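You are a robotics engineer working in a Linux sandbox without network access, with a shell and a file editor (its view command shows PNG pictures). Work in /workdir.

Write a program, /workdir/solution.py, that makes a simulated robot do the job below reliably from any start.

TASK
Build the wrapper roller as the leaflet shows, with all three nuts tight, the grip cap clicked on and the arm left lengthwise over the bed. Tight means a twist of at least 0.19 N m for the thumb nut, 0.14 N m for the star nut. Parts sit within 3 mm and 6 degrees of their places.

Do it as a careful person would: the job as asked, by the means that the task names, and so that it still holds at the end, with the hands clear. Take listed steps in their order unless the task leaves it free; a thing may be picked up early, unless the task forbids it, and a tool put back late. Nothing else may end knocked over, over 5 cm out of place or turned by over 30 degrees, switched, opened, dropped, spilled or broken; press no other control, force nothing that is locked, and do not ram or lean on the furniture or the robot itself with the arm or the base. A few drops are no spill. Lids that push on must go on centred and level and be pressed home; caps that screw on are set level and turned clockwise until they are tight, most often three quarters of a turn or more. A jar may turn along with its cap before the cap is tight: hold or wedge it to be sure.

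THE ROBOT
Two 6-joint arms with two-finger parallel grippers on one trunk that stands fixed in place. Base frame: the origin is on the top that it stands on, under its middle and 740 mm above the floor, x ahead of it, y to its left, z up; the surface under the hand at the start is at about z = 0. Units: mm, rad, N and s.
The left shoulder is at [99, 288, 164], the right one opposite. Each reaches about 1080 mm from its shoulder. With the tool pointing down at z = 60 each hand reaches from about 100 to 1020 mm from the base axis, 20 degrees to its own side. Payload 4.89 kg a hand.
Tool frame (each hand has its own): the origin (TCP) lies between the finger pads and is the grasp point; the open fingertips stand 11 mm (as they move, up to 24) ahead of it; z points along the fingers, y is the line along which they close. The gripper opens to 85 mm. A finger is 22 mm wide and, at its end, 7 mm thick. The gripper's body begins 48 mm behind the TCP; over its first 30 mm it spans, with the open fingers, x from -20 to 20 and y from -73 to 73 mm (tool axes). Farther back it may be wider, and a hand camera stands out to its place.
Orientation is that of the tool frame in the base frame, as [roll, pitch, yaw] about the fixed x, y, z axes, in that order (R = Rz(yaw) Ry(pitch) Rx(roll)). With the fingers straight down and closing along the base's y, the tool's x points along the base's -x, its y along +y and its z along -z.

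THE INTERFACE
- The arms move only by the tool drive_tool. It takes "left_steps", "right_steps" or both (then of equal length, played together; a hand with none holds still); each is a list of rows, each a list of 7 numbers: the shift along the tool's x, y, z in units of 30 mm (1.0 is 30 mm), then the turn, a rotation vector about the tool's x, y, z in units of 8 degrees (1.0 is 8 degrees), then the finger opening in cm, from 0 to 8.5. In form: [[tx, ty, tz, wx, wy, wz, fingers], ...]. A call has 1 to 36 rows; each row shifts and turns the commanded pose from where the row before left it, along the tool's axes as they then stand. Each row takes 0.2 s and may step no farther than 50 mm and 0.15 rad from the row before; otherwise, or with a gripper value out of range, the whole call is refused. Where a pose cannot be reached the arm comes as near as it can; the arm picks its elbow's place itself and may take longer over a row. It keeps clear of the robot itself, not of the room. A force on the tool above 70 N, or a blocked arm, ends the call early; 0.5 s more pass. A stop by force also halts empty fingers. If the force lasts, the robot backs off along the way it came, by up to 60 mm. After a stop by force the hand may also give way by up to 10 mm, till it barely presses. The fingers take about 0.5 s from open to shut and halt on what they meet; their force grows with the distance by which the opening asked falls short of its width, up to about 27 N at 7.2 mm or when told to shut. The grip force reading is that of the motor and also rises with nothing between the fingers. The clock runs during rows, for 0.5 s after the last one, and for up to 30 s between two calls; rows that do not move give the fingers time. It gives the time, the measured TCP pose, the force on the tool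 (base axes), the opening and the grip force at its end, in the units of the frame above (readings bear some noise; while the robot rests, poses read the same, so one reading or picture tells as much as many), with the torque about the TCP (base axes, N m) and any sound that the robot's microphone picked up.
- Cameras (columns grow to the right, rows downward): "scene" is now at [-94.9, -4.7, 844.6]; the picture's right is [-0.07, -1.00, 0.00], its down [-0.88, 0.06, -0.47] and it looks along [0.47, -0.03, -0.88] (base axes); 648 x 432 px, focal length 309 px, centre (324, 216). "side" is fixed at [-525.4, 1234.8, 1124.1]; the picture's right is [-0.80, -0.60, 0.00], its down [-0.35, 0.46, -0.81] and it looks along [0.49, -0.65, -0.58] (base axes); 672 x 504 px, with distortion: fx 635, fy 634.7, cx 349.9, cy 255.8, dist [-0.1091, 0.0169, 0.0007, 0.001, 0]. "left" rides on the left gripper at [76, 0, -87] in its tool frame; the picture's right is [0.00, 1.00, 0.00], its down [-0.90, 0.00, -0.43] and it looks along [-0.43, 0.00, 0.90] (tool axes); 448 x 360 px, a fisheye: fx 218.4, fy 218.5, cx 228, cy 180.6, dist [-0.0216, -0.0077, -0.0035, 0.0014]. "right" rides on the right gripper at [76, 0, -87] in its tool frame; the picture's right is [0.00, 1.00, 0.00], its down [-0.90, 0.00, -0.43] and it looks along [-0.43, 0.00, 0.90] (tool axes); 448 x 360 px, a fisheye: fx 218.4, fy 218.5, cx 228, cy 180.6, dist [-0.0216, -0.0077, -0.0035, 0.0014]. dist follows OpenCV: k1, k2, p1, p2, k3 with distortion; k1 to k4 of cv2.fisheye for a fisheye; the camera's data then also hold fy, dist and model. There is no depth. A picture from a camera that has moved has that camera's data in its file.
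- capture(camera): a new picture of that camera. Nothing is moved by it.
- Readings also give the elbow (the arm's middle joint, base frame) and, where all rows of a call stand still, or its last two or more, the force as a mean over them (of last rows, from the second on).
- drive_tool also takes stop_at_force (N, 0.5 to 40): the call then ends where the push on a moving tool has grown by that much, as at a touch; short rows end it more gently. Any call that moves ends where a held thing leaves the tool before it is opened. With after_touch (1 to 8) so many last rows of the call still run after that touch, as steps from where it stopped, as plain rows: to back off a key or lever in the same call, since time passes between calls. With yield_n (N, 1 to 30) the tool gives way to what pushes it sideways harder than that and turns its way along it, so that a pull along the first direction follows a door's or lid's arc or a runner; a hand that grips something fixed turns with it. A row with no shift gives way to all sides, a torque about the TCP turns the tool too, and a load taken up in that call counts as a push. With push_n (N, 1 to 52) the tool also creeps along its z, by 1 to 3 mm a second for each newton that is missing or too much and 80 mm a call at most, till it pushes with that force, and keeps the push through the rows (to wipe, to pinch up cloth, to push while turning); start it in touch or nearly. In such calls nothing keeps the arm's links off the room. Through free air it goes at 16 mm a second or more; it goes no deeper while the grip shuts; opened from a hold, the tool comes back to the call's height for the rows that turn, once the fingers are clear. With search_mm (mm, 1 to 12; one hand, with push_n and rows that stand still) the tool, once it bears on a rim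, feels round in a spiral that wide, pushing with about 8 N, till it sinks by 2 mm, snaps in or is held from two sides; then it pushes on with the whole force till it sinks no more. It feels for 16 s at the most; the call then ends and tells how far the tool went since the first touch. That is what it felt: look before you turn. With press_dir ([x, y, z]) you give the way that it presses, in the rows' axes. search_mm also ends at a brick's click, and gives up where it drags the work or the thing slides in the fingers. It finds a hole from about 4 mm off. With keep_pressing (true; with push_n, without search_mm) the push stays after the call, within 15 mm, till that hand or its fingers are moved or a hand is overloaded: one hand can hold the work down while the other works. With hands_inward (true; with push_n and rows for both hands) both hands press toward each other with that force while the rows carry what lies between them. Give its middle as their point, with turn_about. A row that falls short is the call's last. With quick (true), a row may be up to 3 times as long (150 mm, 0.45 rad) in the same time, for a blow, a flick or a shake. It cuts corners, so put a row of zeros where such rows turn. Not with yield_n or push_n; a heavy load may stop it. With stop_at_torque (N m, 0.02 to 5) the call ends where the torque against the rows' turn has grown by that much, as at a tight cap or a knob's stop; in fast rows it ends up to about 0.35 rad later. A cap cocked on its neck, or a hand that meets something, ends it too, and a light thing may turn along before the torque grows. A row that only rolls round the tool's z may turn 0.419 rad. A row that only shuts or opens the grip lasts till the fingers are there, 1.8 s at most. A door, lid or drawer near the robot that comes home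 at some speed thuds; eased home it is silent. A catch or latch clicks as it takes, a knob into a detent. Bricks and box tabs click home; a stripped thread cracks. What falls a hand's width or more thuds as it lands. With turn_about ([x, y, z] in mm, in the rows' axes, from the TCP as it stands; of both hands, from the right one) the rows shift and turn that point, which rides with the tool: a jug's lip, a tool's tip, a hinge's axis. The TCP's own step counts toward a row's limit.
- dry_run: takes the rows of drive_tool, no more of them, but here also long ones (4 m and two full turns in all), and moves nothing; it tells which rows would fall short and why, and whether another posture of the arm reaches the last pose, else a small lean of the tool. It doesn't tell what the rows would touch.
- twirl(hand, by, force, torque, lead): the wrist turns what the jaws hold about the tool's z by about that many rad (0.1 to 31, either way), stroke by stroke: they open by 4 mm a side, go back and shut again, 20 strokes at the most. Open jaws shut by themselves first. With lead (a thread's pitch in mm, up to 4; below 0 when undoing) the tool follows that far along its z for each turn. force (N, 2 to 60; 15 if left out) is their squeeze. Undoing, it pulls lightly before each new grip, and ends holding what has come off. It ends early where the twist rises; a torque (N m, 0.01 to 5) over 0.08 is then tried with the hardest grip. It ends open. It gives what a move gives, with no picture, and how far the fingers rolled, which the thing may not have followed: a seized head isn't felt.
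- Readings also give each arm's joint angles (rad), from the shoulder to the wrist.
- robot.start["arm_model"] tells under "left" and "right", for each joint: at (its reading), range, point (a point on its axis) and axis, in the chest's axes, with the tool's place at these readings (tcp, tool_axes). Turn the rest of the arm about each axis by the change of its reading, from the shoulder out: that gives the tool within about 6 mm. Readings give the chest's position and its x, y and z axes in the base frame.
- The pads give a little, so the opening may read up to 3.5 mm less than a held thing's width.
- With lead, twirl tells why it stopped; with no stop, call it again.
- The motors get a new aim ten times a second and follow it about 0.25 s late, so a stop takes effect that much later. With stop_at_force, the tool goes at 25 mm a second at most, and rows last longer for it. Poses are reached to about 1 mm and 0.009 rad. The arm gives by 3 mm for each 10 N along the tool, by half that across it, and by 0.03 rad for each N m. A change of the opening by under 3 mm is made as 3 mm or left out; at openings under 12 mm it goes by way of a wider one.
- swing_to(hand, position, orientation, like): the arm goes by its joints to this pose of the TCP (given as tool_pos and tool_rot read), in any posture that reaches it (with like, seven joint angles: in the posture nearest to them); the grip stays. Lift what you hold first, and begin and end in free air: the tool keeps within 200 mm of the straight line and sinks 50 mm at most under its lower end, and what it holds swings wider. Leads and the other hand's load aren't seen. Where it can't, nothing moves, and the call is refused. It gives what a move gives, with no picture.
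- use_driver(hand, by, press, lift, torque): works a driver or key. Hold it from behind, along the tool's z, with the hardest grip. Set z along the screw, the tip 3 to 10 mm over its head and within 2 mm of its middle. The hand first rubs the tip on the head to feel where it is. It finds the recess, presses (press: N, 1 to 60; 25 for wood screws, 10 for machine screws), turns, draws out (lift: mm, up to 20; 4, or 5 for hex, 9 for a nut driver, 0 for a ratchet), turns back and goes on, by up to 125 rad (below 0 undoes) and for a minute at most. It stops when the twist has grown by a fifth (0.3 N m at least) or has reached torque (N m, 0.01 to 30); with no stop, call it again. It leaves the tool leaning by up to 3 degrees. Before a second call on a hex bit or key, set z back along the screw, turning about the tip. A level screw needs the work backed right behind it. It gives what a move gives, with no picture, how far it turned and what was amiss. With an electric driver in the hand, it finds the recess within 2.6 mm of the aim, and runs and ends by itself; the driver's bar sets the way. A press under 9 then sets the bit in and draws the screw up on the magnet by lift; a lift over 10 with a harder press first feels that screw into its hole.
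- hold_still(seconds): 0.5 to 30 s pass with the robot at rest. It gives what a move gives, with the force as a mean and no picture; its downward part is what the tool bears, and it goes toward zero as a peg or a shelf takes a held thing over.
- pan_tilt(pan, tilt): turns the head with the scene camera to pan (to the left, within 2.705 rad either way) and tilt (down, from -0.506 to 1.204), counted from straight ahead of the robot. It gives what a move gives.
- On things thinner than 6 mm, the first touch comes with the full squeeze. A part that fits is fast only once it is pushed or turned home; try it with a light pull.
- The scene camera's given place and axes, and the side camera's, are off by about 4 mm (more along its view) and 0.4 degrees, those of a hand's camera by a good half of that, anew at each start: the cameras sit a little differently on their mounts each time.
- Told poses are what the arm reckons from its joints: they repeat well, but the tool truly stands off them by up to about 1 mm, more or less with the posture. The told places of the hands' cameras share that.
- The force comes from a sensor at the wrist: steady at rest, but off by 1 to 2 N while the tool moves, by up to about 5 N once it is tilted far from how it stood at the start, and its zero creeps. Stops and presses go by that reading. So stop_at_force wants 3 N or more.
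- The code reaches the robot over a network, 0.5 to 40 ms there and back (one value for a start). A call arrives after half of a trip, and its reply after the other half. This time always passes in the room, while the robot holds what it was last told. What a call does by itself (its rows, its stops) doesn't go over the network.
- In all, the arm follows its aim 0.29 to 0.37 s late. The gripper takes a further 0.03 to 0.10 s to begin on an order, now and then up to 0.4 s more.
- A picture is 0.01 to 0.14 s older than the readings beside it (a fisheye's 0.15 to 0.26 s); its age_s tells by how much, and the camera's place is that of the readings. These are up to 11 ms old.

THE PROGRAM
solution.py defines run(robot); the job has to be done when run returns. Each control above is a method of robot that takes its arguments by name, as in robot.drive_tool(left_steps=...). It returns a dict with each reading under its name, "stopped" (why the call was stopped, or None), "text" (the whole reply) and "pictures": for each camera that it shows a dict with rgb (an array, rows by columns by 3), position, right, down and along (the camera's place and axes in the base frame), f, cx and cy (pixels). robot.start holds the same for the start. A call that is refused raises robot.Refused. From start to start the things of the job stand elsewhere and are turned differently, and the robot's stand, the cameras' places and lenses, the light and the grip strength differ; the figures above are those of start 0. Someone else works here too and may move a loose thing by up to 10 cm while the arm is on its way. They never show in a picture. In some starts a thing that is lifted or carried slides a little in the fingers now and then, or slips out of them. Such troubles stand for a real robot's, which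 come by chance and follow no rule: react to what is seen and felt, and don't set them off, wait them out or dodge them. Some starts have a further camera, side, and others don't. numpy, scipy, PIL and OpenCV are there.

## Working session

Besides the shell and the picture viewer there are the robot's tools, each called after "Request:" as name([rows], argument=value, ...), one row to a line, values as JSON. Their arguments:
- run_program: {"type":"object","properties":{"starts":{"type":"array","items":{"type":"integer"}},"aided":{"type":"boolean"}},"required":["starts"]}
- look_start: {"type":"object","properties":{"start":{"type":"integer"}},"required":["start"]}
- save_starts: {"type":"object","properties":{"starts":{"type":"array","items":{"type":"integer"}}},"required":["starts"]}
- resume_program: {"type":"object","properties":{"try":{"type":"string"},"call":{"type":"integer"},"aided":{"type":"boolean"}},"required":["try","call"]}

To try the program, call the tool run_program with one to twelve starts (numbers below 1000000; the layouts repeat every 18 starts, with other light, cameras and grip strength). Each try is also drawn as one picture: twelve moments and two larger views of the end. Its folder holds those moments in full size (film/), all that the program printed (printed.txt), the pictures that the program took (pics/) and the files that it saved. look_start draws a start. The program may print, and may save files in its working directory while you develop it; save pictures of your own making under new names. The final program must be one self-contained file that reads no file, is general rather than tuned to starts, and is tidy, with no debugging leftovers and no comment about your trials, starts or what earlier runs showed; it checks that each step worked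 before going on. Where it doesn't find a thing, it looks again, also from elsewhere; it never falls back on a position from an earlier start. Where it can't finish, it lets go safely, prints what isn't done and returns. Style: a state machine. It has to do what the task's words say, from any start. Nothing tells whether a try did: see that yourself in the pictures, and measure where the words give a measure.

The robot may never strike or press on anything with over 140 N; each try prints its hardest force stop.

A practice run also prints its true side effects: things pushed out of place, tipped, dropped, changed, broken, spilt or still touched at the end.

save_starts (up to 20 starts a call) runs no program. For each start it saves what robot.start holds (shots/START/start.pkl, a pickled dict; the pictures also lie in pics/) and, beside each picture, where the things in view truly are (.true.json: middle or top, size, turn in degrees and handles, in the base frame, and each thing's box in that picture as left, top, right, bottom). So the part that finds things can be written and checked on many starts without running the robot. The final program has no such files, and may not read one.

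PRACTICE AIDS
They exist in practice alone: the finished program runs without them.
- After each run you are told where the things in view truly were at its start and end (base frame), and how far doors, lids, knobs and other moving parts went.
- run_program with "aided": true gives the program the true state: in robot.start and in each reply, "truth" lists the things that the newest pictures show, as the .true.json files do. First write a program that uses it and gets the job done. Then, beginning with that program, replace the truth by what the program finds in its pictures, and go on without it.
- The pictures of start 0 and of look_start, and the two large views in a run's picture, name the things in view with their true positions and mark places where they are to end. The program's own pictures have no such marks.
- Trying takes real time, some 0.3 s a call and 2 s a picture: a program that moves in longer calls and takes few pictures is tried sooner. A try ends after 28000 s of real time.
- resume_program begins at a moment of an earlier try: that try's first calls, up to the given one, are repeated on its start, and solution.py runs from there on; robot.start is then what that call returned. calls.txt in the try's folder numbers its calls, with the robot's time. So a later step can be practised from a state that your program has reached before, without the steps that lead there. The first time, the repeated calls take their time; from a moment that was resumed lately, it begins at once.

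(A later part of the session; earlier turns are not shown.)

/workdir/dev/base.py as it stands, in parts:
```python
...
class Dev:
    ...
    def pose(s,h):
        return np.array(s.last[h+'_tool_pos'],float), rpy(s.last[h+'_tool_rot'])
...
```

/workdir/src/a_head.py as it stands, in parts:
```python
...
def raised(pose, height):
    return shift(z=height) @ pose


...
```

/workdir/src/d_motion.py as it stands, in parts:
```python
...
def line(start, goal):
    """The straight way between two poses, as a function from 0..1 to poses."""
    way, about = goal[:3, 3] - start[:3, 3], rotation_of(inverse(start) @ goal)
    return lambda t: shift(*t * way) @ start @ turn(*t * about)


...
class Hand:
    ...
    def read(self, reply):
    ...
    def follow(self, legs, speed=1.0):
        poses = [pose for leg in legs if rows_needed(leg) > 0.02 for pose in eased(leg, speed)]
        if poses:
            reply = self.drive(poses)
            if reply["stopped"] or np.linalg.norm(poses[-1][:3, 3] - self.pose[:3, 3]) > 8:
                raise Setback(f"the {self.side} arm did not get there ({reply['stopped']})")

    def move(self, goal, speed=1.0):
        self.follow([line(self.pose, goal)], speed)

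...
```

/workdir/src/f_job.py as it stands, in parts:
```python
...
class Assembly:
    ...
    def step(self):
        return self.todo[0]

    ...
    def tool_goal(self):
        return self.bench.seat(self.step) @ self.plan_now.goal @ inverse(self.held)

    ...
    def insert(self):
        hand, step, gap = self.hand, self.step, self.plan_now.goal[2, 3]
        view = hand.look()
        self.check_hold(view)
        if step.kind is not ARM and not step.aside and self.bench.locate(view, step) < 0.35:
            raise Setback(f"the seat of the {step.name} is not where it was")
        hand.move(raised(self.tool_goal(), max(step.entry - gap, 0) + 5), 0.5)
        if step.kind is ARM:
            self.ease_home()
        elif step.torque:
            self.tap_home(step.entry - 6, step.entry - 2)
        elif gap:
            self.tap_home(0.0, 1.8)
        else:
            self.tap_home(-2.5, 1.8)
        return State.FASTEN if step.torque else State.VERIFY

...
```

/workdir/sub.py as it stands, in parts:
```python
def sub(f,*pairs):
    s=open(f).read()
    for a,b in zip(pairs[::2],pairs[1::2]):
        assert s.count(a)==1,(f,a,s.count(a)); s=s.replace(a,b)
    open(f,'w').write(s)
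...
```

```bash
cd /workdir && cat src/c_vision.py
```

```text
# ---------------------------------------------------------------------------------------------
# Pictures
# ---------------------------------------------------------------------------------------------

MOUNT = np.array([[0, -0.9026, -0.4305, 76], [1, 0, 0, 0], [0, -0.4305, 0.9026, -87], [0, 0, 0, 1]])
FULL_OPENING = 85.0
GLARE = 0.4                        # pixels by which a burnt-out patch grows over its true edge


def fingertip(opening):
    """How far the fingertips stand ahead of the TCP."""
    return float(np.interp(opening, [0, 14, 24, 32, 40, 50, 60, 70, 85],
                           [24.4, 24.3, 23.9, 23.4, 22.4, 20.9, 18.7, 16.1, 11.0]))


def gripper_outline(opening):
    """What the gripper may hide from its own camera, in the tool frame."""
    tip, gap = fingertip(opening), opening / 2
    solids = [Box((-38, 38), (-38, 38), (-140, -60)), Box((-20, 20), (-45, 45), (-70, -48))]
    for side in (-1, 1):
        solids += [Box((-12.5, 12.5), (side * (gap - 1), side * (gap + 10)), (tip - 40, tip + 1.5)),
                   Box((-21, 21), (side * (gap - 1), side * (gap + 33)), (-70, tip - 34))]
    return Shape(*solids)


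class View:
    """A picture of a hand's fisheye camera. `error` is how the camera sits off its told place."""

    def __init__(self, picture, opening, error, hidden=Shape()):
        self.picture = picture
        self.rgb = picture["rgb"].astype(np.float32)
        self.told = np.eye(4)
        axes = np.array([picture[key] for key in ("right", "down", "along")], float).T
        self.told[:3, :3] = Rotation.from_matrix(axes).as_matrix()
        self.told[:3, 3] = picture["position"]
        self.tool = self.told @ inverse(MOUNT)
        self.gripper = gripper_outline(opening).at(self.tool)
        self.hidden = hidden
        self.focal = np.array([picture["f"], picture["fy"]])
        self.centre = np.array([picture["cx"], picture["cy"]])
        self.correct(error)

    def correct(self, error):
        self.pose = self.told @ error
        self.eye = self.pose[:3, 3]
        self.cache = {}

    def project(self, points):
        local = (points - self.eye) @ self.pose[:3, :3]
        off = np.hypot(local[..., 0], local[..., 1]) + 1e-9
        angle = np.arctan2(off, local[..., 2])
        angle = angle * np.polyval(np.r_[self.picture["dist"][::-1], 1], angle * angle)
        return self.centre + self.focal * local[..., :2] * (angle / off)[..., None]

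    def slopes(self, points):
        """How pixels move as points move: n x 2 x 3."""
        here = self.project(points)
        return np.stack([(self.project(points + 0.1 * way) - here) / 0.1 for way in np.eye(3)], -1)

    def shows(self, points):
        pixels = self.project(points)
        inside = np.linalg.norm(pixels - self.centre, axis=1) < 212
        inside &= (pixels[:, 1] > 4) & (pixels[:, 1] < 330)
        return inside & ~(self.gripper + self.hidden).hides(points, self.eye)

    def sample(self, pixels, image=None, blend=cv2.INTER_LINEAR):
        pixels = pixels.astype(np.float32)
        return cv2.remap(self.rgb if image is None else image, pixels[..., 0], pixels[..., 1], blend)

    def edge_field(self):
        if "edges" not in self.cache:
            self.cache["edges"] = cv2.GaussianBlur(edge_field(self.rgb), (0, 0), 0.7)
        return self.cache["edges"]

    def busy(self, ignored):
        """Two layers: how thickly edges lie around each pixel, and whether the pixel counts at all."""
        edges = cv2.GaussianBlur(np.linalg.norm(self.edge_field(), axis=2), (0, 0), 2.5)
        counts = np.zeros(edges.shape, np.float32)
        cv2.circle(counts, self.centre.astype(int), 212, 1, -1)
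        for frame, solids in (self.gripper + ignored).groups:
            for solid in solids:
                corners = self.project(Shape(solid).at(frame).points(20))
                cv2.fillConvexPoly(counts, cv2.convexHull(corners.astype(np.int32)), 0)
        counts = cv2.erode(counts, np.ones((7, 7)))
        return np.dstack([np.clip((edges - 0.05) / 0.15, 0, 1) * counts, counts])

    def over_table(self, points):
        """The log of the colours at some points over the table's colour."""
        return np.log(self.sample(self.project(points)[None])[0] + 10) - table_plan(self)[3]

    def plan(self, grid):
        """The picture laid on a grid of points, and which of them it shows."""
        shown = self.shows(grid[::3, ::3].reshape(-1, 3)).reshape(grid[::3, ::3].shape[:2])
        shown = cv2.erode(shown.astype(np.uint8), np.ones((3, 3), np.uint8))
        shown = cv2.resize(shown, grid.shape[1::-1], interpolation=cv2.INTER_NEAREST)
        return self.sample(self.project(grid)), shown > 0


def edge_field(rgb):
    """Edge normals as doubled angles; the length tends to 1 on a clear edge."""
    smooth = cv2.GaussianBlur(rgb, (0, 0), 0.7)
    gx = cv2.Sobel(smooth, cv2.CV_32F, 1, 0, scale=1 / 8)
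    gy = cv2.Sobel(smooth, cv2.CV_32F, 0, 1, scale=1 / 8)
    xx, xy, yy = (gx * gx).sum(2), (gx * gy).sum(2), (gy * gy).sum(2)
    return np.dstack([xx - yy, 2 * xy]) / (xx + yy + 60)[..., None]


def level_grid(xs, ys, z):
    return np.stack(np.meshgrid(xs, ys, [z], indexing="ij"), -1)[:, :, 0].astype(float)


# ---------------------------------------------------------------------------------------------
# Laying a shape on pictures
# ---------------------------------------------------------------------------------------------

@dataclass
class Fit:
    pose: np.ndarray
    quality: float                 # the share of the outline that lies on an edge of the pictures
    seen: float                    # the share of the outline that the best picture shows


def outline(view, shape, pose, region=None, density=1.0):
    """The edges of a shape that a view shows: points, directions, edge numbers, share shown."""
    placed = shape.at(pose)
    middle = pose[:3, 3] if region is None else region[0]
    step = 1.8 * np.linalg.norm(view.eye - middle) / view.focal[0] / density
    points, ways, numbers = placed.edges(view.eye, step)
    keep = np.ones(len(points), bool)
    if region is not None:
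        keep = np.linalg.norm(points[:, :2] - middle[:2], axis=1) < region[1]
    keep[keep] = ~placed.hides(points[keep], view.eye)
    facing = max(1, keep.sum())
    keep[keep] = view.shows(points[keep])
    return points[keep], ways[keep], numbers[keep], keep.sum() / facing


def across(slopes, ways):
    """Normals of edges in the picture, and how far each edge is from being seen end on."""
    along = np.einsum("nij,nj->ni", slopes, ways)
    length = np.linalg.norm(along, axis=1) + 1e-9
    broad = np.clip(2.5 * length / np.linalg.norm(slopes, axis=(1, 2)), 0, 1)
    return np.c_[along[:, 1], -along[:, 0]] / length[:, None], broad


def nearest_edges(view, pixels, normals, numbers, reach):
    """For each point, how far along its normal the picture's edge lies, and its contrast."""
    offsets = np.arange(-reach - 1, reach + 1.01, 0.25)
    strips = view.sample(pixels[:, None] + offsets[:, None] * normals[:, None], blend=cv2.INTER_CUBIC)
    slope = 4 * gaussian_filter1d(strips, 2.0, axis=1, order=1)
    joined = (numbers[1:] == numbers[:-1])[:, None, None]
    slope = (2 * slope + np.r_[np.where(joined, slope[1:], slope[:-1]), slope[-1:]]
             + np.r_[slope[:1], np.where(joined, slope[:-1], slope[1:])]) / 4
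    size = np.linalg.norm(slope, axis=2)
    peaks = np.zeros(size.shape, bool)
    peaks[:, 4:-4] = (size[:, 4:-4] >= size[:, 3:-5]) & (size[:, 4:-4] > size[:, 5:-3])
    best = np.clip((size * peaks * np.exp(-0.5 * (offsets / reach) ** 2)).argmax(1), 1, len(offsets) - 2)
    rows = np.arange(len(best))
    before, top, after = (size[rows, best + k] for k in (-1, 0, 1))
    between = np.clip(0.5 * (before - after) / (before - 2 * top + after - 1e-6), -1, 1)
    burnt = [np.clip((strips[rows, np.clip(best + k, 0, len(offsets) - 1)] - 240) / 12, 0, 1).mean(1) for k in (-7, 7)]
    return offsets[best] + 0.25 * between + GLARE * (burnt[1] - burnt[0]), top * peaks[rows, best]


def rough_fit(views, shape, guess, span, yaws=(0.0,), region=None, about=None):
    """The best of a grid of level shifts within `span` and of turns about the vertical."""
    about = guess[:3, 3] if about is None else about
    pixel = min(np.linalg.norm(view.eye - about) / view.focal[0] for view in views)
    steps = np.linspace(-span, span, 2 * min(int(span / pixel) + 1, 16) + 1)
    moves = np.stack(np.meshgrid(steps, steps), -1).reshape(-1, 2)
    best = (-np.inf, guess)
    for yaw in yaws:
        pose = shift(*about) @ turn(z=yaw) @ shift(*-about) @ guess
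        total, count = np.zeros(len(moves)), 8.0
        for view in views:
            points, ways, _, _ = outline(view, shape, pose, region, density=0.6)
            if len(points) < 5:
                continue
            slopes = view.slopes(points)
            normals, broad = across(slopes, ways)
            doubled = np.c_[normals[:, 0] ** 2 - normals[:, 1] ** 2, 2 * normals[:, 0] * normals[:, 1]]
            pixels = view.project(points) + np.einsum("nij,mj->mni", slopes[:, :, :2], moves)
            total += np.einsum("mnk,nk->m", view.sample(pixels, view.edge_field()), doubled * broad[:, None])
            count += broad.sum()
        if total.max() / count > best[0]:
            best = (total.max() / count, shift(*moves[total.argmax()]) @ pose)
    return best[1], best[0]


def twist_columns(gradient, points, frame):
    """How residuals change as the points shift along and turn about the axes of a frame."""
    local = gradient @ frame[:3, :3]
    return np.c_[local, np.cross(apply(inverse(frame), points), local)]


def twist(six):
    return shift(*six[:3]) @ turn(*six[3:])


def fine_fit(views, shape, guess, doubt, frame=None, region=None, mount=None, reaches=(3, 2, 1.5, 1.2)):
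    """Refines a pose by least squares. `doubt` bounds the three shifts and three turns, along the
    axes of `frame`. With `mount`, the error of the views' camera, that is refined and given too."""
    frame = guess if frame is None else frame
    doubt = np.r_[doubt, [3, 3, 3, 0.01, 0.01, 0.01] if mount is not None else []]
    prior = 1 / np.maximum(doubt, 1e-6) ** 2
    moved, pose = np.zeros(len(doubt)), guess
    for reach in reaches:
        rows, misses, weights, contrasts, seen = [], [], [], [], 0.0
        for view in views:
            points, ways, numbers, share = outline(view, shape, pose, region)
            if len(points) < 5:
                continue
            seen = max(seen, share)
            slopes = view.slopes(points)
            normals, broad = across(slopes, ways)
            miss, contrast = nearest_edges(view, view.project(points), normals, numbers, reach)
            gradient = np.einsum("ni,nij->nj", normals, slopes)
            columns = [twist_columns(gradient, points, frame @ shift(*moved[:3]))]
            if mount is not None:
                columns.append(-twist_columns(gradient, points, view.pose))
            rows.append(np.hstack(columns))
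            misses.append(miss)
            contrasts.append(contrast)
            weights.append(broad)
        if not rows:
            return Fit(guess, 0.0, 0.0) if mount is None else (Fit(guess, 0.0, 0.0), mount)
        rows, misses, contrasts, broad = map(np.concatenate, (rows, misses, contrasts, weights))
        change = np.zeros(len(doubt))
        for _ in range(10):
            rest = misses - rows @ change
            weight = broad * np.clip((contrasts - 4) / 16, 0, 1) / (1 + (rest / (0.1 + 0.2 * reach)) ** 2)
            change = np.linalg.solve(rows.T @ (rows * weight[:, None]) + np.diag(prior),
                                     rows.T @ (weight * misses) - prior * moved)
        moved += change
        pose = frame @ twist(moved[:6]) @ inverse(frame) @ guess
        if mount is not None:
            for view in views:
                view.correct(mount @ twist(moved[6:]))
    on_edge = np.clip((contrasts - 3) / 6, 0, 1) * np.exp(-0.5 * (rest / 0.6) ** 2)
    fit = Fit(pose, float((on_edge * broad).sum() / (broad.sum() + 4)), seen)
    return fit if mount is None else (fit, mount @ twist(moved[6:]))


# ---------------------------------------------------------------------------------------------
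# Finding things
# ---------------------------------------------------------------------------------------------

PLAN_STEP = 1.5


def colour_masks(ratio):
    """Sorts pixels by their colour; `ratio` is the log of a pixel over the table's colour."""
    light = ratio.mean(-1)
    warm, gold = ratio[..., 0] - ratio[..., 1], ratio[..., 1] - ratio[..., 2]
    plain = np.hypot(warm, gold) < 0.16
    return {"red": (warm > 0.33) & (gold < 0.35 * warm),
            "brown": (warm > 0.15) & (gold > 0.08) & (gold > 0.3 * warm) & (gold < 1.7 * warm),
            "yellow": (gold > 0.1) & (warm > -0.1) & (gold > 1.3 * warm),
            "green": (warm < -0.2) & (gold > 0.05),
            "blue": (warm < -0.15) & (gold < -0.2),
            "dark": (light < -0.2) & plain,
            "bright": (light > 0.17) & plain,
            "grey": np.hypot(warm, gold) < 0.22,
            "table": (light > -0.45) & (light < 0.3) & plain}


def table_plan(view):
    """The table as the view shows it: a grid of points, which of them show, and their colour
    over that of the bare table around them."""
    if "plan" not in view.cache:
        span = min(0.95 * view.eye[2] + 40, 400)
        ahead = view.eye[:2] + 0.5 * view.eye[2] * view.pose[:2, 2]
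        steps = np.arange(-span, span, PLAN_STEP)
        grid = level_grid(ahead[0] + steps, ahead[1] + steps, 10.0)
        image, shown = view.plan(grid)
        logs = np.log(cv2.GaussianBlur(image, (0, 0), 0.7) + 10)
        table = table_colour(logs[shown][::7])
        ratio = logs - table
        bare = shown & (np.ptp(ratio, axis=2) < 0.08) & (abs(ratio.mean(2)) < 0.4)
        light = np.clip(np.where(bare, ratio.mean(2), 0) * 200 + 128, 0, 255).astype(np.uint8)
        around = cv2.resize(cv2.medianBlur(light[::3, ::3].copy(), 19), light.shape[::-1])
        view.cache["plan"] = grid, shown, ratio - ((around - 128.0) / 200)[..., None], table
    return view.cache["plan"]


def table_colour(logs):
    """The most common of the dull, rather dark colours."""
    dull = logs[(np.ptp(logs, axis=1) < 0.3) & (logs.mean(1) < math.log(205))]
    if len(dull) < 20:
        return np.median(logs, 0)
    counts, bins = np.histogram(dull.mean(1), 40, (3, 5.6))
    light = bins[gaussian_filter1d(counts.astype(float), 1.5).argmax()]
    return np.median(dull[abs(dull.mean(1) - light) < 0.25], 0)


def blobs(view, colour):
    """Patches of a colour on the table: middle, heading, length and width of each."""
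    if colour not in view.cache:
        grid, shown, ratio, _ = table_plan(view)
        masks = colour_masks(ratio)
        found = []
        dark, bright = masks["dark"], masks["bright"]
        for mask in (dark, bright, dark | bright) if colour == "grey" else (masks[colour],):
            mask = cv2.morphologyEx((mask & shown).astype(np.uint8), cv2.MORPH_CLOSE, np.ones((3, 3), np.uint8))
            for contour in cv2.findContours(mask, cv2.RETR_EXTERNAL, cv2.CHAIN_APPROX_SIMPLE)[0]:
                if cv2.contourArea(contour) * PLAN_STEP ** 2 < 90:
                    continue
                corners = grid[contour[:, 0, 1], contour[:, 0, 0], :2].astype(np.float32)
                middle, (length, width), angle = cv2.minAreaRect(corners)
                if width > length:
                    length, width, angle = width, length, angle + 90
                found.append((np.r_[middle, 10.0], angle * DEG, length, width))
        view.cache[colour] = found
    return view.cache[colour]


def guesses(view, kind, rest):
    """Poses, with turns to try, at which patches in a view could be a part that lies in `rest`."""
    hull = apply(rest, kind.hull)
    size, middle = np.ptp(hull, axis=0), apply(rest, kind.middle())
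    longest, shortest = max(size[:2]), min(size[:2])
    level = min(middle[2], 40.0)
    for point, heading, length, width in blobs(view, kind.colour):
        slant = np.hypot(*(point - view.eye)[:2]) / view.eye[2]
        smear = size[2] * slant * 1.3 + 14
        if not (0.6 * longest < length < 1.25 * longest + smear and 0.3 * shortest < width < 1.25 * shortest + smear):
            continue
        point = view.eye + (point - view.eye) * (view.eye[2] - level) / (view.eye[2] - point[2])
        if kind.fold == 0 and abs(rest[2, 2]) > 0.9:
            headings, yaws = [0.0], [0.0]
        elif longest > 2 * shortest:
            heading -= 90 * DEG * (size[1] > size[0])
            headings = [heading] if kind.fold == 2 else [heading, heading + math.pi]
            yaws = np.arange(-3, 4) * 4 / longest
        else:
            fold = kind.fold if abs(rest[2, 2]) > 0.9 else 1
            headings, yaws = [0.0], np.arange(0, 360 / fold, 10) * DEG
        for yaw in headings:
            yield place(*point[:2], yaw=yaw) @ shift(-middle[0], -middle[1]) @ rest, yaws, 7 + longest / 10


def colour_share(view, kind, pose):
    """How much of what the view shows of a part at this pose has the part's colour."""
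    low, high = kind.hull.min(0), kind.hull.max(0)
    inner = low + (high - low) * np.random.default_rng(0).random((600, 3))
    inner = apply(pose, inner[kind.shape.distance(inner) < -1.2])
    inner = inner[view.shows(inner)]
    return float(colour_masks(view.over_table(inner))[kind.colour].mean()) if len(inner) else 0.0


def bare_share(view, kind, pose):
    """How much of the ground right around a part at this pose looks like the bare table."""
    hull = apply(pose, kind.hull)
    out = (hull - hull.mean(0)) * [1, 1, 0]
    around = hull * [1, 1, 0] + 14 * out / (np.linalg.norm(out, axis=1, keepdims=True) + 1e-6)
    around = around[view.shows(around) & ~kind.shape.at(pose).hides(around, view.eye)]
    return float(colour_masks(view.over_table(around))["table"].mean()) if len(around) else 0.0


@dataclass(eq=False)
class Part:
    kind: Kind
    pose: np.ndarray
    score: float = 1.0             # how sure it is that this is such a part

    def middle(self):
        return apply(self.pose, self.kind.middle())

    def shape(self):
        return self.kind.shape.at(self.pose)

    def near(self, other):
        """Whether the two take up the same room."""
        return min(self.shape().distance(other.middle()[None])[0], other.shape().distance(self.middle()[None])[0],
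                   np.linalg.norm(self.middle() - other.middle()) - 12) < 8


def refit(view, part, span, yaws=(0.0,)):
    """Finds a part that rests on its support within `span` of where it is thought to be."""
    pose, score = rough_fit([view], part.kind.shape, part.pose, span, yaws, about=part.middle())
    if score < 0.2:
        return Part(part.kind, pose, 0.0)
    fit = fine_fit([view], part.kind.shape, pose, [3, 3, 0.02, 0, 0, 0.1], shift(*apply(pose, part.kind.middle())))
    colour = colour_share(view, part.kind, fit.pose)
    return Part(part.kind, fit.pose, fit.quality * (0.4 + 0.6 * colour) * min(1.0, 0.5 + fit.seen))


def sightings(view, kind, rests, wanted):
    """What one view shows on the table that could be parts of a kind."""
    found = []
    for rest in rests:
        for guess, yaws, span in guesses(view, kind, rest):
            if wanted(Part(kind, guess)):
                found.append(refit(view, Part(kind, guess), span, yaws))
                found[-1].score *= 0.65 + 0.35 * min(1.0, 1.5 * bare_share(view, kind, found[-1].pose))
    return distinct([part for part in found if part.score > 0.3])


def distinct(parts):
    """The best of each group of parts that take up the same room, the best first."""
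    kept = []
    for part in sorted(parts, key=lambda part: -part.score):
        if not any(part.near(other) for other in kept):
            kept.append(part)
    return kept


def find_parts(views, kind, rests, wanted=lambda part: True):
    """What could be parts of a kind, the best first. It counts for a part if two views show it."""
    seen = [part for view in views for part in sightings(view, kind, rests, wanted)]
    found = []
    for part in distinct(seen):
        scores = sorted(other.score for other in seen if np.linalg.norm(other.middle() - part.middle()) < 10)
        second = scores[-2] if len(scores) > 1 else 0.3
        found.append(Part(kind, part.pose, 0.7 * part.score + 0.3 * second))
    return sorted(found, key=lambda part: -part.score)


def find_plate(views):
    """The middle and heading of the bed's plate: the rectangle that all views agree on."""
    step = 2.5
    grid = level_grid(np.arange(0, 800, step), np.arange(-700, 700, step), BED_TOP)
    total, count = np.zeros(grid.shape[:2] + (2,), np.float32), np.full(grid.shape[:2], 0.7, np.float32)
    for view in views:
        image, shown = view.plan(grid)
        shown &= np.linalg.norm(grid[..., :2] - view.eye[:2], axis=2) < 1.1 * view.eye[2]
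        total += edge_field(image) * shown[..., None]
        count += shown
    edges = cv2.GaussianBlur(total / count[..., None], (0, 0), 1.0)
    rim = Box((-BED_LENGTH / 2, BED_LENGTH / 2), (-BED_WIDTH / 2, BED_WIDTH / 2), (0, 0))
    points, ways, _ = Shape(rim).edges(np.zeros(3), step)
    points, ways = points[ways[:, 2] == 0], ways[ways[:, 2] == 0]
    weights = np.where(ways[:, 0] == 0, 2.0, 1.0)
    half, best = int(BED_LENGTH / step * 0.56), (-np.inf, None)
    for yaw in np.arange(0, 180, 1.5) * DEG:
        cells = tuple((np.round(apply(turn(z=yaw), points)[:, :2] / step).astype(int) + half).T)
        doubled = 2 * (np.arctan2(ways[:, 1], ways[:, 0]) + yaw)
        score = 0
        for layer, value in enumerate((np.cos(doubled), -np.sin(doubled))):
            kernel = np.zeros((2 * half + 1,) * 2, np.float32)
            np.add.at(kernel, cells, value * weights / weights.sum())
            score = score + cv2.filter2D(edges[..., layer], -1, kernel, borderType=cv2.BORDER_CONSTANT)
        if score.max() > best[0]:
            best = (score.max(), place(*grid[np.unravel_index(score.argmax(), score.shape)][:2], yaw=yaw))
    return best[1], best[0]


def find_bed(views):
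    """The bed's pose; the end of the plate that has the pivot stud is told by trying both."""
    plate, score = find_plate(views)
    ends = []
    for yaw in (0, math.pi):
        pose = plate @ turn(z=yaw) @ shift(PIVOT_INSET - BED_LENGTH / 2)
        pose = fine_fit(views, PLATE, pose, [4, 4, 0.1, 0, 0, 0.03], reaches=(4, 3, 2)).pose
        near = sorted(views, key=lambda view: apart(view.pose, pose))[:6]
        stud = np.mean(sorted(rough_fit([view], PIVOT, pose, 5)[1] for view in near)[-3:])
        ends.append((stud, pose))
    (other, _), (stud, pose) = sorted(ends, key=lambda end: end[0])
    return pose if score > 0.35 and stud > other + 0.1 else None


def find_leaflet(views, bed):
    """Where the leaflet stands: the pose at which its sheet is busy with print, and its surroundings are not."""
    upright = LEAFLET.groups[0][0]
    sheet = apply(upright, [(0, y, z) for y in np.linspace(-203, 203, 11) for z in (6, 40, 80, 130)])
    around = apply(upright, [(0, y, z) for y in (-230, 230) for z in (10, 40, 70, 100)])
    around = np.vstack([around, [(-20, y, 0) for y in np.linspace(-190, 190, 9)]])
    signs = np.r_[np.full(len(sheet), 1 / len(sheet)), np.full(len(around), -0.5 / len(around))]
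    places = level_grid(np.arange(300, 800, 10), np.arange(-500, 500, 10), 0).reshape(-1, 1, 3)
    layers = [view.busy(PLATE.at(bed)) for view in views]
    best = (0.4, None)
    for yaw in np.arange(-12, 13, 4) * DEG:
        points = places + apply(turn(z=yaw), np.vstack([sheet, around]))
        busy, counts = sum(view.sample(view.project(points), layer) for view, layer in zip(views, layers)).T
        scores = signs @ (busy / (counts + 0.3))
        if scores.max() > best[0]:
            best = (scores.max(), place(*places[scores.argmax(), 0], yaw=yaw))
    if best[1] is None:
        return None
    near = sorted(views, key=lambda view: apart(view.pose, best[1]))[:6]
    return rough_fit(near, LEAFLET, shift(15) @ best[1], 32, np.arange(-7, 8) * DEG)[0]


def find_mount(views, part):
    """How a camera sits off its told place, and a part's pose, from views of it from all round."""
    if len(views) < 4:
        raise Setback("too few places could be reached to calibrate a camera")
    region = (part.pose[:3, 3], 170.0)
    for view in views:
        view.correct(np.eye(4))
    seen = [refit(view, part, 12, np.arange(-3, 4) * DEG).pose for view in views]
    rows = np.vstack([np.c_[np.eye(2), -view.pose[:2, :3]] for view in views] + [np.eye(5)[2:] / 4])
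    places = np.r_[np.concatenate([apply(pose, (FORKS[0], 0, 0))[:2] for pose in seen]), 0, 0, 0]
    solved = np.linalg.lstsq(rows, places, rcond=None)[0]
    mount = shift(*solved[2:])
    pose = place(*solved[:2], part.pose[2, 3], yaw_of(sum(seen))) @ shift(-FORKS[0])
    for view in views:
        view.correct(mount)
    fit, mount = fine_fit(views, part.kind.shape, pose, [3, 3, 1, 0.01, 0.01, 0.03], region=region, mount=mount,
                          reaches=(4, 3, 2, 1.5, 1.2, 1.2))
    return mount, fit.pose
```

```bash
cd /workdir && cat dev/hooks.py mk.py lib.py fits.py pics.py sub.py; ls runs/022_start0; cat runs/022_start0/trace.txt | head -60
```

```text
# ======================= development hooks =======================
import base64, pickle, sys, time, traceback, zlib
np.set_printoptions(suppress=True, precision=2, linewidth=200)
class Dv: n=0; t=0; log=open('trace.txt','w'); state=''; job=None; fits=[]; nfit=0; step=0
_print=print
def T(*a): _print(f'{Dv.n:3d} {Dv.t:5.0f}',*a,file=Dv.log,flush=True)
def print(*a): T('     >',*a)
def six(p): return np.r_[p[:3,3],rotation_of(p)/DEG]
def short(s):
    if not s: return ''
    for a,b in (('the force on the tool changed by as much as was asked','TOUCH'),("; the commanded pose now lies on the row's line, as far along as the tool got",''),('the force on the tool passed its limit at','LIMIT'),(' (the readings are from after the stop)',''),('; the commanded pose is now the measured one',' [cmd=meas]'),(' (left hand)',''),(' (right hand)',''),('stopped in ','')): s=s.replace(a,b)
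    return s
class Spy:
    def __init__(s,r): s.r=r; s.start=r.start; s.Refused=r.Refused
    def __getattr__(s,name):
        def f(**k):
            Dv.n+=1
            try: rep=getattr(s.r,name)(**k)
            except s.r.Refused as e:
                T('  REFUSED',name,str(e)[:200]); raise
            Dv.t=rep.get('time_s',Dv.t)
            if name=='dry_run':
                if 'every row' not in rep['text']: T('  dry',rep['text'][:160].replace('\n',' | '))
            elif name!='capture':
                side=k.get('hand') or ('left' if 'left_steps' in k else 'right' if 'right_steps' in k else Dv.job.hand.side)
                opt={a.replace('stop_at_',''):b for a,b in k.items() if not a.endswith('_steps') and a not in('press_dir','hand')}
                extra={a:b for a,b in rep.items() if not a.startswith(('left','right','chest','head','stopped in','stops so')) and a not in('text','pictures','time_s','stopped','truth')}
                if opt or rep['stopped'] or extra or Dv.state in('PICK','FASTEN','VERIFY','INSERT'):
                    T('  ',side[0],name[:5],len(k.get(side+'_steps',[])),opt or '',rep[side+'_tool_pos'],'F',rep.get(side+'_mean force',rep[side+'_ft_force']),'M',rep[side+'_torque'],'w',rep[side+'_gripper_width'],short(rep['stopped']),extra or '')
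            return rep
        return f
_ff=fine_fit
def overlay(view,shape,pose,region,size=200):
    pts=outline(view,shape,pose,region,density=0.8)[0]
    if len(pts)<3: pts=shape.at(pose).points()
    px=view.project(pts); c=(px.min(0)+px.max(0))/2; h=min(max(np.ptp(px,axis=0).max()/2*1.25,40),220); k=size/h
    M=np.array([[k,0,size-k*c[0]],[0,k,size-k*c[1]]])
    im=cv2.warpAffine(view.picture['rgb'][:,:,::-1],M,(2*size,2*size),flags=cv2.INTER_CUBIC)
    for p in px@M[:,:2].T+M[:,2]: cv2.circle(im,(int(p[0]*8),int(p[1]*8)),4,(0,255,0),-1,cv2.LINE_AA,3)
    return im
def fine_fit(views,shape,guess,doubt,frame=None,region=None,mount=None,**k):
    out=_ff(views,shape,guess,doubt,frame,region,mount,**k)
    who=sys._getframe(1).f_code.co_name
    if who=='refit': who=sys._getframe(2).f_code.co_name
    if who not in('sightings','find_bed','<listcomp>') and views:
        fit=out[0] if mount is not None else out; fr=guess if frame is None else frame
        Dv.nfit+=1
        T('   fit',Dv.nfit,who,f'q={fit.quality:.2f} seen={fit.seen:.2f} d=',six(inverse(fr)@fit.pose@inverse(guess)@fr),'at',fit.pose[:3,3],f'{yaw_of(fit.pose)/DEG:.1f}', *(['mount',six(out[1])] if mount is not None else []))
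        im=overlay(views[0],shape,fit.pose,region); cv2.putText(im,f'{Dv.nfit} {who} {fit.quality:.2f}',(4,16),0,0.55,(0,255,255),1)
        cv2.imwrite(f'fit{Dv.nfit:03d}.jpg',im,[cv2.IMWRITE_JPEG_QUALITY,88])
    return out
def snap(job,state):
    b=job.bench; steps=job.all_steps
    P=lambda p:(p.kind.name,p.pose,p.score)
    d=dict(state=state,n=Dv.n,bed=b.bed,arm=b.arm,leaflet=b.leaflet,loose=[P(p) for p in b.loose],fitted=[steps.index(s) for s in b.fitted],todo=[steps.index(s) for s in job.todo if s in steps],
        hands=[(h.mount,h.opening) for h in job.hands],busy=None if job.hand is None else job.hands.index(job.hand),held=job.held,
        part=None if job.part is None else (b.loose.index(job.part) if job.part in b.loose else P(job.part)),
        plan=None if job.plan_now is None else {k:(job.hands.index(v) if k=='hand' else v) for k,v in vars(job.plan_now).items() if k!='part'},
        more={k:v for k,v in vars(b).items() if k not in('bed','arm','leaflet','loose','fitted','idle')})
    with open('snaps.pkl','ab') as f: pickle.dump(d,f)
def restore(job,d):
    b=job.bench; steps=job.all_steps; P=lambda t:Part(KINDS[t[0]],t[1],t[2])
    b.bed,b.arm,b.leaflet=d['bed'],d['arm'],d['leaflet']; b.loose=[P(t) for t in d['loose']]
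    vars(b).update(d.get('more',{}))
    b.fitted=[steps[i] for i in d['fitted']]; job.todo=[steps[i] for i in d['todo']]
    for h,(m,o) in zip(job.hands,d['hands']): h.mount,h.opening=m,o
    job.hand=None if d['busy'] is None else job.hands[d['busy']]; job.held=d['held']
    job.part=None if d['part'] is None else b.loose[d['part']] if isinstance(d['part'],int) else P(d['part'])
    if d['plan']: job.plan_now=Plan(**{**d['plan'],'hand':job.hands[d['plan']['hand']],'part':job.part})
    if job.hand: b.idle=job.other(job.hand).body(job.other(job.hand).pose)
    Dv.n=d['n']; return State[d['state']]
def spied(name):
    inner=getattr(Assembly,name.lower())
    def f(job):
        Dv.state=name; snap(job,name); t0=time.process_time()
        if name=='FIND' and job.todo and not job.step.aside:
            if STOP_AT is not None and job.all_steps.index(job.step)>=STOP_AT: return State.STOP
            T('=====',job.all_steps.index(job.step),job.step.name)
        elif name!='PLAN': T(name)
        try: nxt=inner(job)
        except Exception as e: T('  !!',type(e).__name__,e); raise
        if name=='PLAN' and nxt is State.PICK:
            p=job.plan_now; h=p.hand
            T('PLAN',h.side,'part',job.part.pose[:3,3],'grasp',six(p.grasp@DOWN),'pick',np.array(h.posture(job.part.pose@p.grasp))*[57.3,1,57.3,57.3,57.3],'goal',six(p.goal),f'cpu {time.process_time()-t0:.1f}')
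        if name=='CALIBRATE': T('loose',[(p.kind.name[:5],*p.middle()[:2].round().astype(int).tolist(),round(p.score,2)) for p in job.bench.loose])
        return nxt
    setattr(Assembly,name.lower(),f)
SNAP=None; STOP_AT=None
def experiment(job,state): job.run(state)
#EXTRA
def run(robot):
    for s in State:
        if s is not State.STOP: spied(s.name)
    job=Dv.job=Assembly(Spy(robot)); job.all_steps=list(job.todo)
    state=restore(job,pickle.loads(zlib.decompress(base64.b64decode(SNAP)))) if SNAP else State.SURVEY
    try: experiment(job,state)
    except Exception: traceback.print_exc(limit=-4,file=sys.stdout)
    _print('calls',Dv.n,'time',Dv.t,'todo',len(job.todo))
"""mk.py [final] [stop=N] [snap=RUN:CALL[:STATE]] [exp=FILE]"""
import sys,glob,pickle,zlib,base64
A=dict((a.split('=')+[1])[:2] for a in sys.argv[1:])
src='\n\n\n'.join(open(f).read().strip('\n') for f in sorted(glob.glob('src/?_*.py')))+'\n'
def snaps(run):
    out=[]
    with open(run+'/snaps.pkl','rb') as f:
        while True:
            try: out.append(pickle.load(f))
            except EOFError: return out
if 'final' not in A:
    extra=''
    if 'stop' in A: extra+=f"STOP_AT={A['stop']}\n"
    if 'snap' in A:
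        run,call,*st=A['snap'].split(':'); run=glob.glob(f'runs/{run}*')[0]
        d=[d for d in snaps(run) if d['n']==int(call) and (not st or d['state']==st[0])][0]
        print(run,d['state'],d['n'],'step',d['todo'][:1])
        extra+=f"SNAP={base64.b64encode(zlib.compress(pickle.dumps(d)))!r}\n"
    if 'exp' in A: extra+=open(A['exp']).read()+'\n'
    src+=open('dev/hooks.py').read().replace('#EXTRA\n',extra)
open('solution.py','w').write(src); compile(src,'solution.py','exec')
import glob,pickle,json,time,sys
exec('\n'.join(open(f).read() for f in sorted(glob.glob('/workdir/src/?_*.py'))))
np.set_printoptions(suppress=True, precision=2, linewidth=200)
NAME={'swing arm':'swing arm','collar':'brass collar','star nut':'star nut','bearing block':'bearing block','wiper':'dough wiper','drum':'steel drum','cover':'bearing cover','thumb nut':'thumb nut','grip':'wooden grip','cap':'grip cap'}
def truth(st):
    T={}
    for f in glob.glob(f'/workdir/shots/{st%18}/pics/*.true.json'):
        for t in json.load(open(f))['things']: T[(t['name'],tuple(t['centre']))]=t
    return list(T.values())
def six(p): return np.r_[p[:3,3],rotation_of(p)/DEG]
def snaps(run):
    out=[]
    with open(glob.glob(f'/workdir/runs/{run}*')[0]+'/snaps.pkl','rb') as f:
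        while True:
            try: out.append(pickle.load(f))
            except EOFError: return out
def picture(run,n):
    f=glob.glob(f'/workdir/runs/{run}*/pics/{n:03d}_*.png')[0]
    d=json.load(open(f[:-4]+'.json')); d['rgb']=cv2.imread(f)[:,:,::-1].copy(); return d
import sys,glob,cv2,numpy as np
run=glob.glob(f'runs/{sys.argv[1]}*')[0]; ims=[cv2.imread(f'{run}/fit{int(n):03d}.jpg') for n in sys.argv[2:]]
n=min(4,len(ims)) if len(ims)!=6 else 3
while len(ims)%n: ims.append(ims[0]*0)
im=np.vstack([np.hstack(ims[i:i+n]) for i in range(0,len(ims),n)])
cv2.imwrite('v/a.png',cv2.resize(im,None,fx=.8,fy=.8,interpolation=cv2.INTER_AREA) if n==4 else im)
# pics.py RUN i j ... : crops of the program's pictures (indices into the sorted list, negative from the end)
import sys,glob,cv2,numpy as np
fs=sorted(f for f in glob.glob(f'runs/{sys.argv[1]}*/pics/*.png') if 'left' in f or 'right' in f)
ims=[cv2.imread(fs[int(i)]) for i in sys.argv[2:] if i!='full']
ims=[cv2.resize(i,None,fx=1.3,fy=1.3,interpolation=cv2.INTER_CUBIC) if 'full' in sys.argv else cv2.resize(i[110:270,148:308],None,fx=2.4,fy=2.4,interpolation=cv2.INTER_CUBIC) for i in ims]
n=2 if 'full' in sys.argv else min(4,len(ims))
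while len(ims)%n: ims.append(ims[0]*0)
cv2.imwrite('v/a.png',np.vstack([np.hstack(ims[i:i+n]) for i in range(0,len(ims),n)]))
def sub(f,*pairs):
    s=open(f).read()
    for a,b in zip(pairs[::2],pairs[1::2]):
        assert s.count(a)==1,(f,a,s.count(a)); s=s.replace(a,b)
    open(f,'w').write(s)
def between(f,a,b,new):
    s=open(f).read(); assert s.count(a)==1,(f,a,s.count(a)); i=s.index(a); j=s.index(b,i) if b else len(s)
    open(f,'w').write(s[:i]+new+s[j:])
calls.txt
film
film.png
fit001.jpg
fit002.jpg
fit003.jpg
fit004.jpg
pics
printed.txt
snaps.pkl
solution.py
trace.txt
185     0 ===== 4 inner bearing block
187   433 PLAN left part [550.17 383.77   0.  ] grasp [  0.     8.68  43.72 -25.07  25.07  87.44] pick [ 17.42 585.32  30.39 -10.55  17.35] goal [0. 0. 0. 0. 0. 0.] cpu 0.2
187   433 PICK
188   438    l drive 19  [587.0, 410.5, 103.5] F [-0.78, -0.82, -0.49] M [0.11, -0.08, -0.04] w 30.4  
189   438    fit 1 pick q=0.73 seen=1.00 d= [-1.36 -0.83 -0.   -0.    0.   -1.86] at [549.75 383.87  -0.  ] -51.2
190   439    l drive 5  [572.3, 401.7, 76.0] F [-0.19, -1.03, -0.51] M [0.09, -0.06, -0.05] w 30.4  
191   442    l drive 11 {'force': 8} [556.9, 389.4, 43.8] F [-0.22, -0.79, -0.34] M [0.11, -0.03, -0.06] w 30.4  
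192   443    l drive 3  [556.9, 389.4, 43.9] F [-0.3, -0.71, -0.05] M [0.1, -0.04, -0.05] w 14.0  
193   443    fit 2 pick q=0.47 seen=0.30 d= [ 0.22  0.17 -0.   -0.    0.   -0.38] at [549.97 384.05  -0.  ] -51.6
194   446    l drive 9  [578.6, 407.3, 103.6] F [-1.31, -0.29, -1.01] M [0.0, -0.13, 0.01] w 14.0  
194   446 CARRY
195   451 INSERT
196   451    fit 3 check_hold q=0.52 seen=0.30 d= [ 0.77  0.   -0.    0.    0.   -0.05] at [421.52 133.93  79.63] -86.2
196   451    fit 4 locate q=0.64 seen=0.42 d= [ 0.01 -0.17 -0.    0.    0.    0.34] at [398.32 184.54  18.  ] -86.9
197   453    l drive 5  [409.0, 132.3, 97.9] F [-6.03, -0.19, 8.6] M [0.09, -0.06, -0.03] w 14.0  
198   455    l drive 23 {'force': 5} [411.6, 133.1, 89.8] F [-0.6, -0.2, 0.2] M [0.03, -0.12, -0.03] w 14.0 row 7: TOUCH 
199   457    l drive 21 {'force': 5} [410.9, 132.9, 87.0] F [-1.8, -1.0, 0.2] M [0.07, -0.13, -0.06] w 14.0 row 8: TOUCH 
200   459    l drive 20 {'force': 5} [409.8, 132.8, 85.3] F [-1.0, -1.1, 0.7] M [0.11, -0.05, -0.08] w 14.0 row 7: TOUCH 
201   461    l drive 19 {'force': 5} [410.7, 133.9, 86.5] F [-2.3, -0.7, 0.4] M [0.11, -0.12, -0.07] w 14.0 row 7: TOUCH 
202   463    l drive 20 {'force': 5} [410.2, 133.5, 85.5] F [-2.7, -0.9, -0.1] M [0.11, -0.02, -0.06] w 14.0 row 7: TOUCH 
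203   465    l drive 19 {'force': 5} [410.6, 131.9, 85.4] F [-3.4, -0.8, 0.5] M [0.08, -0.12, -0.06] w 14.0 row 7: TOUCH 
204   466    l drive 19 {'force': 5} [411.9, 133.6, 87.8] F [-0.8, -0.7, -0.1] M [0.1, -0.11, -0.08] w 14.0 row 5: TOUCH 
205   468    l drive 20 {'force': 5} [411.2, 132.1, 85.5] F [-1.9, 0.0, 0.4] M [-0.02, -0.17, 0.0] w 14.0 row 8: TOUCH 
206   470    l drive 19 {'force': 5} [410.6, 133.0, 84.7] F [-1.9, -0.6, 0.6] M [0.06, -0.2, -0.04] w 14.0 row 7: TOUCH 
207   472    l drive 19 {'force': 5} [410.7, 132.8, 84.7] F [-1.4, -0.6, 0.6] M [0.06, -0.16, -0.04] w 14.0 row 6: TOUCH 
208   474    l drive 19 {'force': 5} [410.2, 132.2, 84.9] F [-0.1, -0.7, 0.4] M [0.07, -0.11, -0.07] w 14.0 row 6: TOUCH 
209   476    l drive 19 {'force': 5} [409.3, 133.5, 85.2] F [-0.3, -0.5, 0.2] M [0.07, -0.12, -0.06] w 14.0 row 7: TOUCH 
210   478    l drive 19 {'force': 5} [410.6, 132.3, 84.6] F [-0.9, 0.0, 0.9] M [0.0, -0.16, 0.0] w 14.0 row 7: TOUCH 
211   480    l drive 19 {'force': 5} [410.2, 133.5, 84.9] F [-0.2, -0.4, 0.2] M [0.08, -0.11, -0.06] w 14.0 row 7: TOUCH 
212   481    l drive 19 {'force': 5} [409.2, 132.4, 85.1] F [-1.1, -0.6, -0.2] M [0.09, -0.19, -0.06] w 14.0 row 6: TOUCH 
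213   483    l drive 19 {'force': 5} [410.5, 132.5, 84.9] F [-1.6, -0.1, 0.8] M [0.0, -0.13, 0.0] w 14.0 row 7: TOUCH 
214   485    l drive 19 {'force': 5} [411.2, 132.8, 85.2] F [-2.0, -1.0, 0.7] M [0.12, -0.17, -0.07] w 14.0 row 7: TOUCH 
215   487    l drive 19 {'force': 5} [410.8, 134.1, 85.1] F [-1.7, -0.2, 0.7] M [0.0, -0.12, -0.02] w 14.0 row 7: TOUCH 
216   489    l drive 19 {'force': 5} [410.4, 132.8, 84.7] F [-1.1, -0.3, -0.1] M [0.02, -0.04, -0.02] w 14.0 row 7: TOUCH 
217   491    l drive 19 {'force': 5} [411.1, 131.3, 84.7] F [-1.6, -0.3, 0.4] M [0.04, -0.12, -0.03] w 14.0 row 7: TOUCH 
218   493    l drive 19 {'force': 5} [411.4, 132.1, 85.5] F [-1.6, -1.2, 0.3] M [0.12, -0.13, -0.09] w 14.0 row 6: TOUCH 
219   494    l drive 19 {'force': 5} [410.4, 133.0, 84.6] F [-1.0, -0.9, 0.4] M [0.11, -0.12, -0.08] w 14.0 row 7: TOUCH 
220   496    l drive 19 {'force': 5} [410.4, 133.4, 84.6] F [-1.8, -0.8, 0.7] M [0.06, -0.16, -0.05] w 14.0 row 7: TOUCH 
221   498    l drive 19 {'force': 5} [410.9, 132.2, 84.7] F [-1.0, -0.7, 0.8] M [0.07, -0.11, -0.06] w 14.0 row 7: TOUCH 
222   500    l drive 19 {'force': 5} [411.2, 132.9, 85.1] F [-1.4, -0.5, 0.7] M [0.06, -0.14, -0.04] w 14.0 row 7: TOUCH 
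222   500   !! Setback the inner bearing block stuck 21 mm above its seat
222   500      > INSERT: the inner bearing block stuck 21 mm above its seat
222   500 RECOVER
```

```bash
cd /workdir && python3 fits.py 022 1 2 3 4 && cp v/a.png v/b.png && ls runs/022_start0/film runs/022_start0/pics; cat runs/022_start0/printed.txt
```

```text
runs/022_start0/film:
00_425s.png
01_425s.png
02_451s.png
03_451s.png
04_451s.png
05_451s.png
06_476s.png
07_476s.png
08_476s.png
09_476s.png
10_500s.png
11_500s.png

runs/022_start0/pics:
230_left.json
230_left.png
234_left.json
234_left.png
238_left.json
238_left.png
242_left.json
242_left.png
calls 222 time 500.1 todo 11
```

View /workdir/v/b.png

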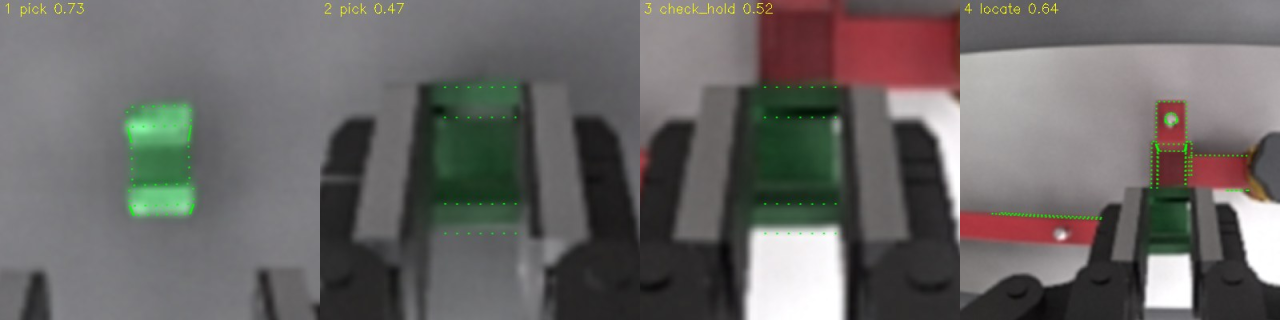

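View /workdir/runs/022_start0/film.png

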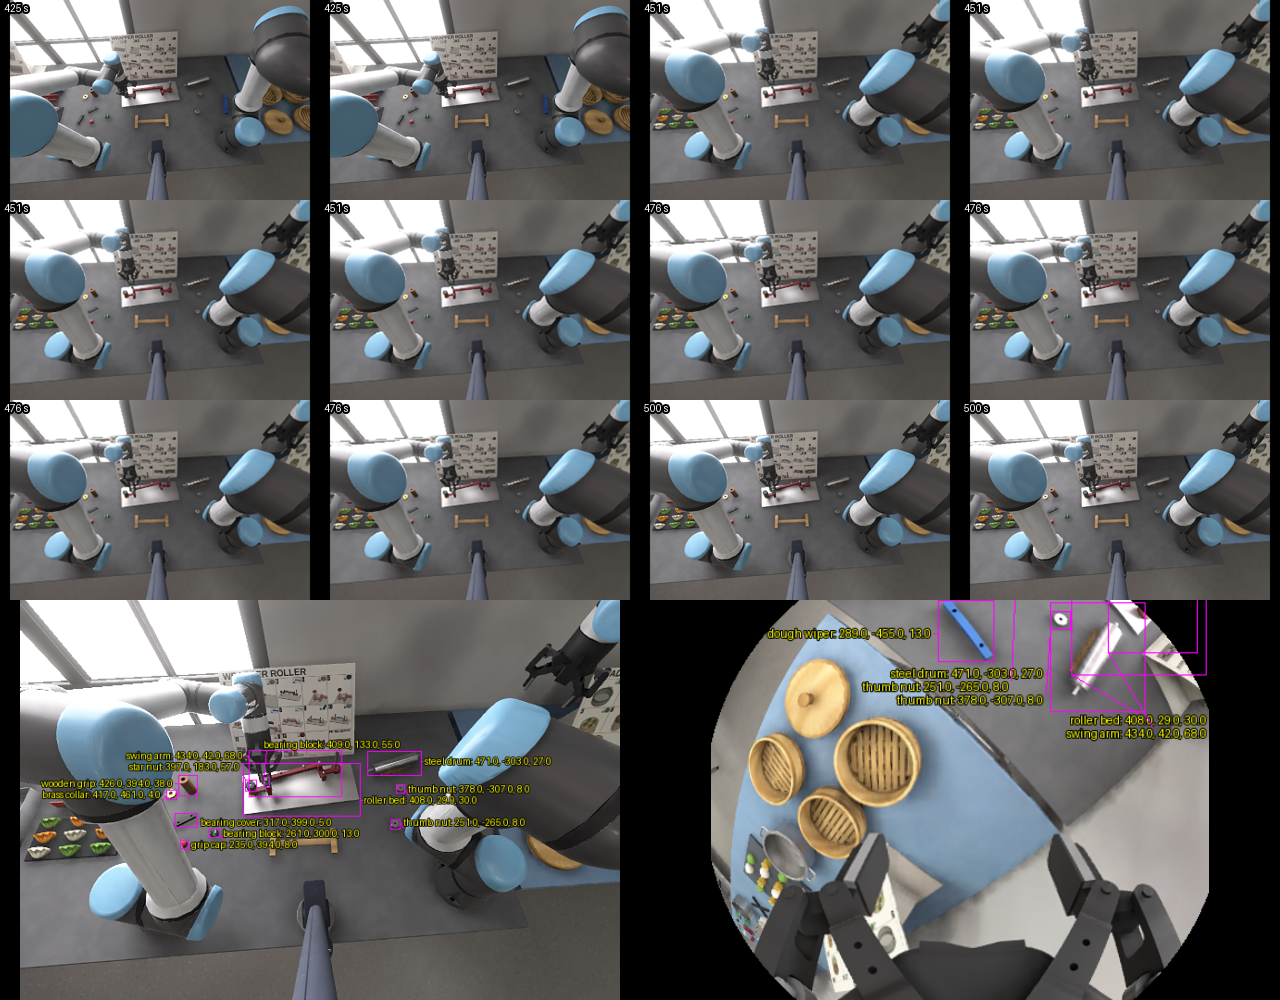

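```bash
cd /workdir && python3 - <<'E'
exec(open('sub.py').read())
sub('src/f_job.py',"""        hand.move(raised(self.tool_goal(), max(step.entry - gap, 0) + 5), 0.5)
""","""        above = raised(self.tool_goal(), max(step.entry - gap, 0) + 5)
        over = raised(above, hand.pose[2, 3] - above[2, 3])
        hand.follow([line(hand.pose, over), line(over, above)], 0.5)
""")
E
python3 mk.py snap=022:195:INSERT stop=8; sed -n 1,12p runs/022_start0/calls.txt | cut -c1-160; grep -n "^ *19[3-7]" runs/022_start0/calls.txt | cut -c1-200
```

```text
runs/022_start0 INSERT 195 step [4]
1 1.8 s drive_tool
2 3.8 s drive_tool
3 8.8 s drive_tool
4 11.4 s drive_tool
5 11.5 s capture
6 14.5 s drive_tool
7 14.5 s capture
8 17.5 s drive_tool
9 17.5 s capture
10 20.5 s drive_tool
11 20.5 s capture
12 23.7 s drive_tool
193:193 443.4 s capture
194:194 445.8 s drive_tool
195:195 451.4 s drive_tool
196:196 451.4 s capture
197:197 453.1 s drive_tool
```

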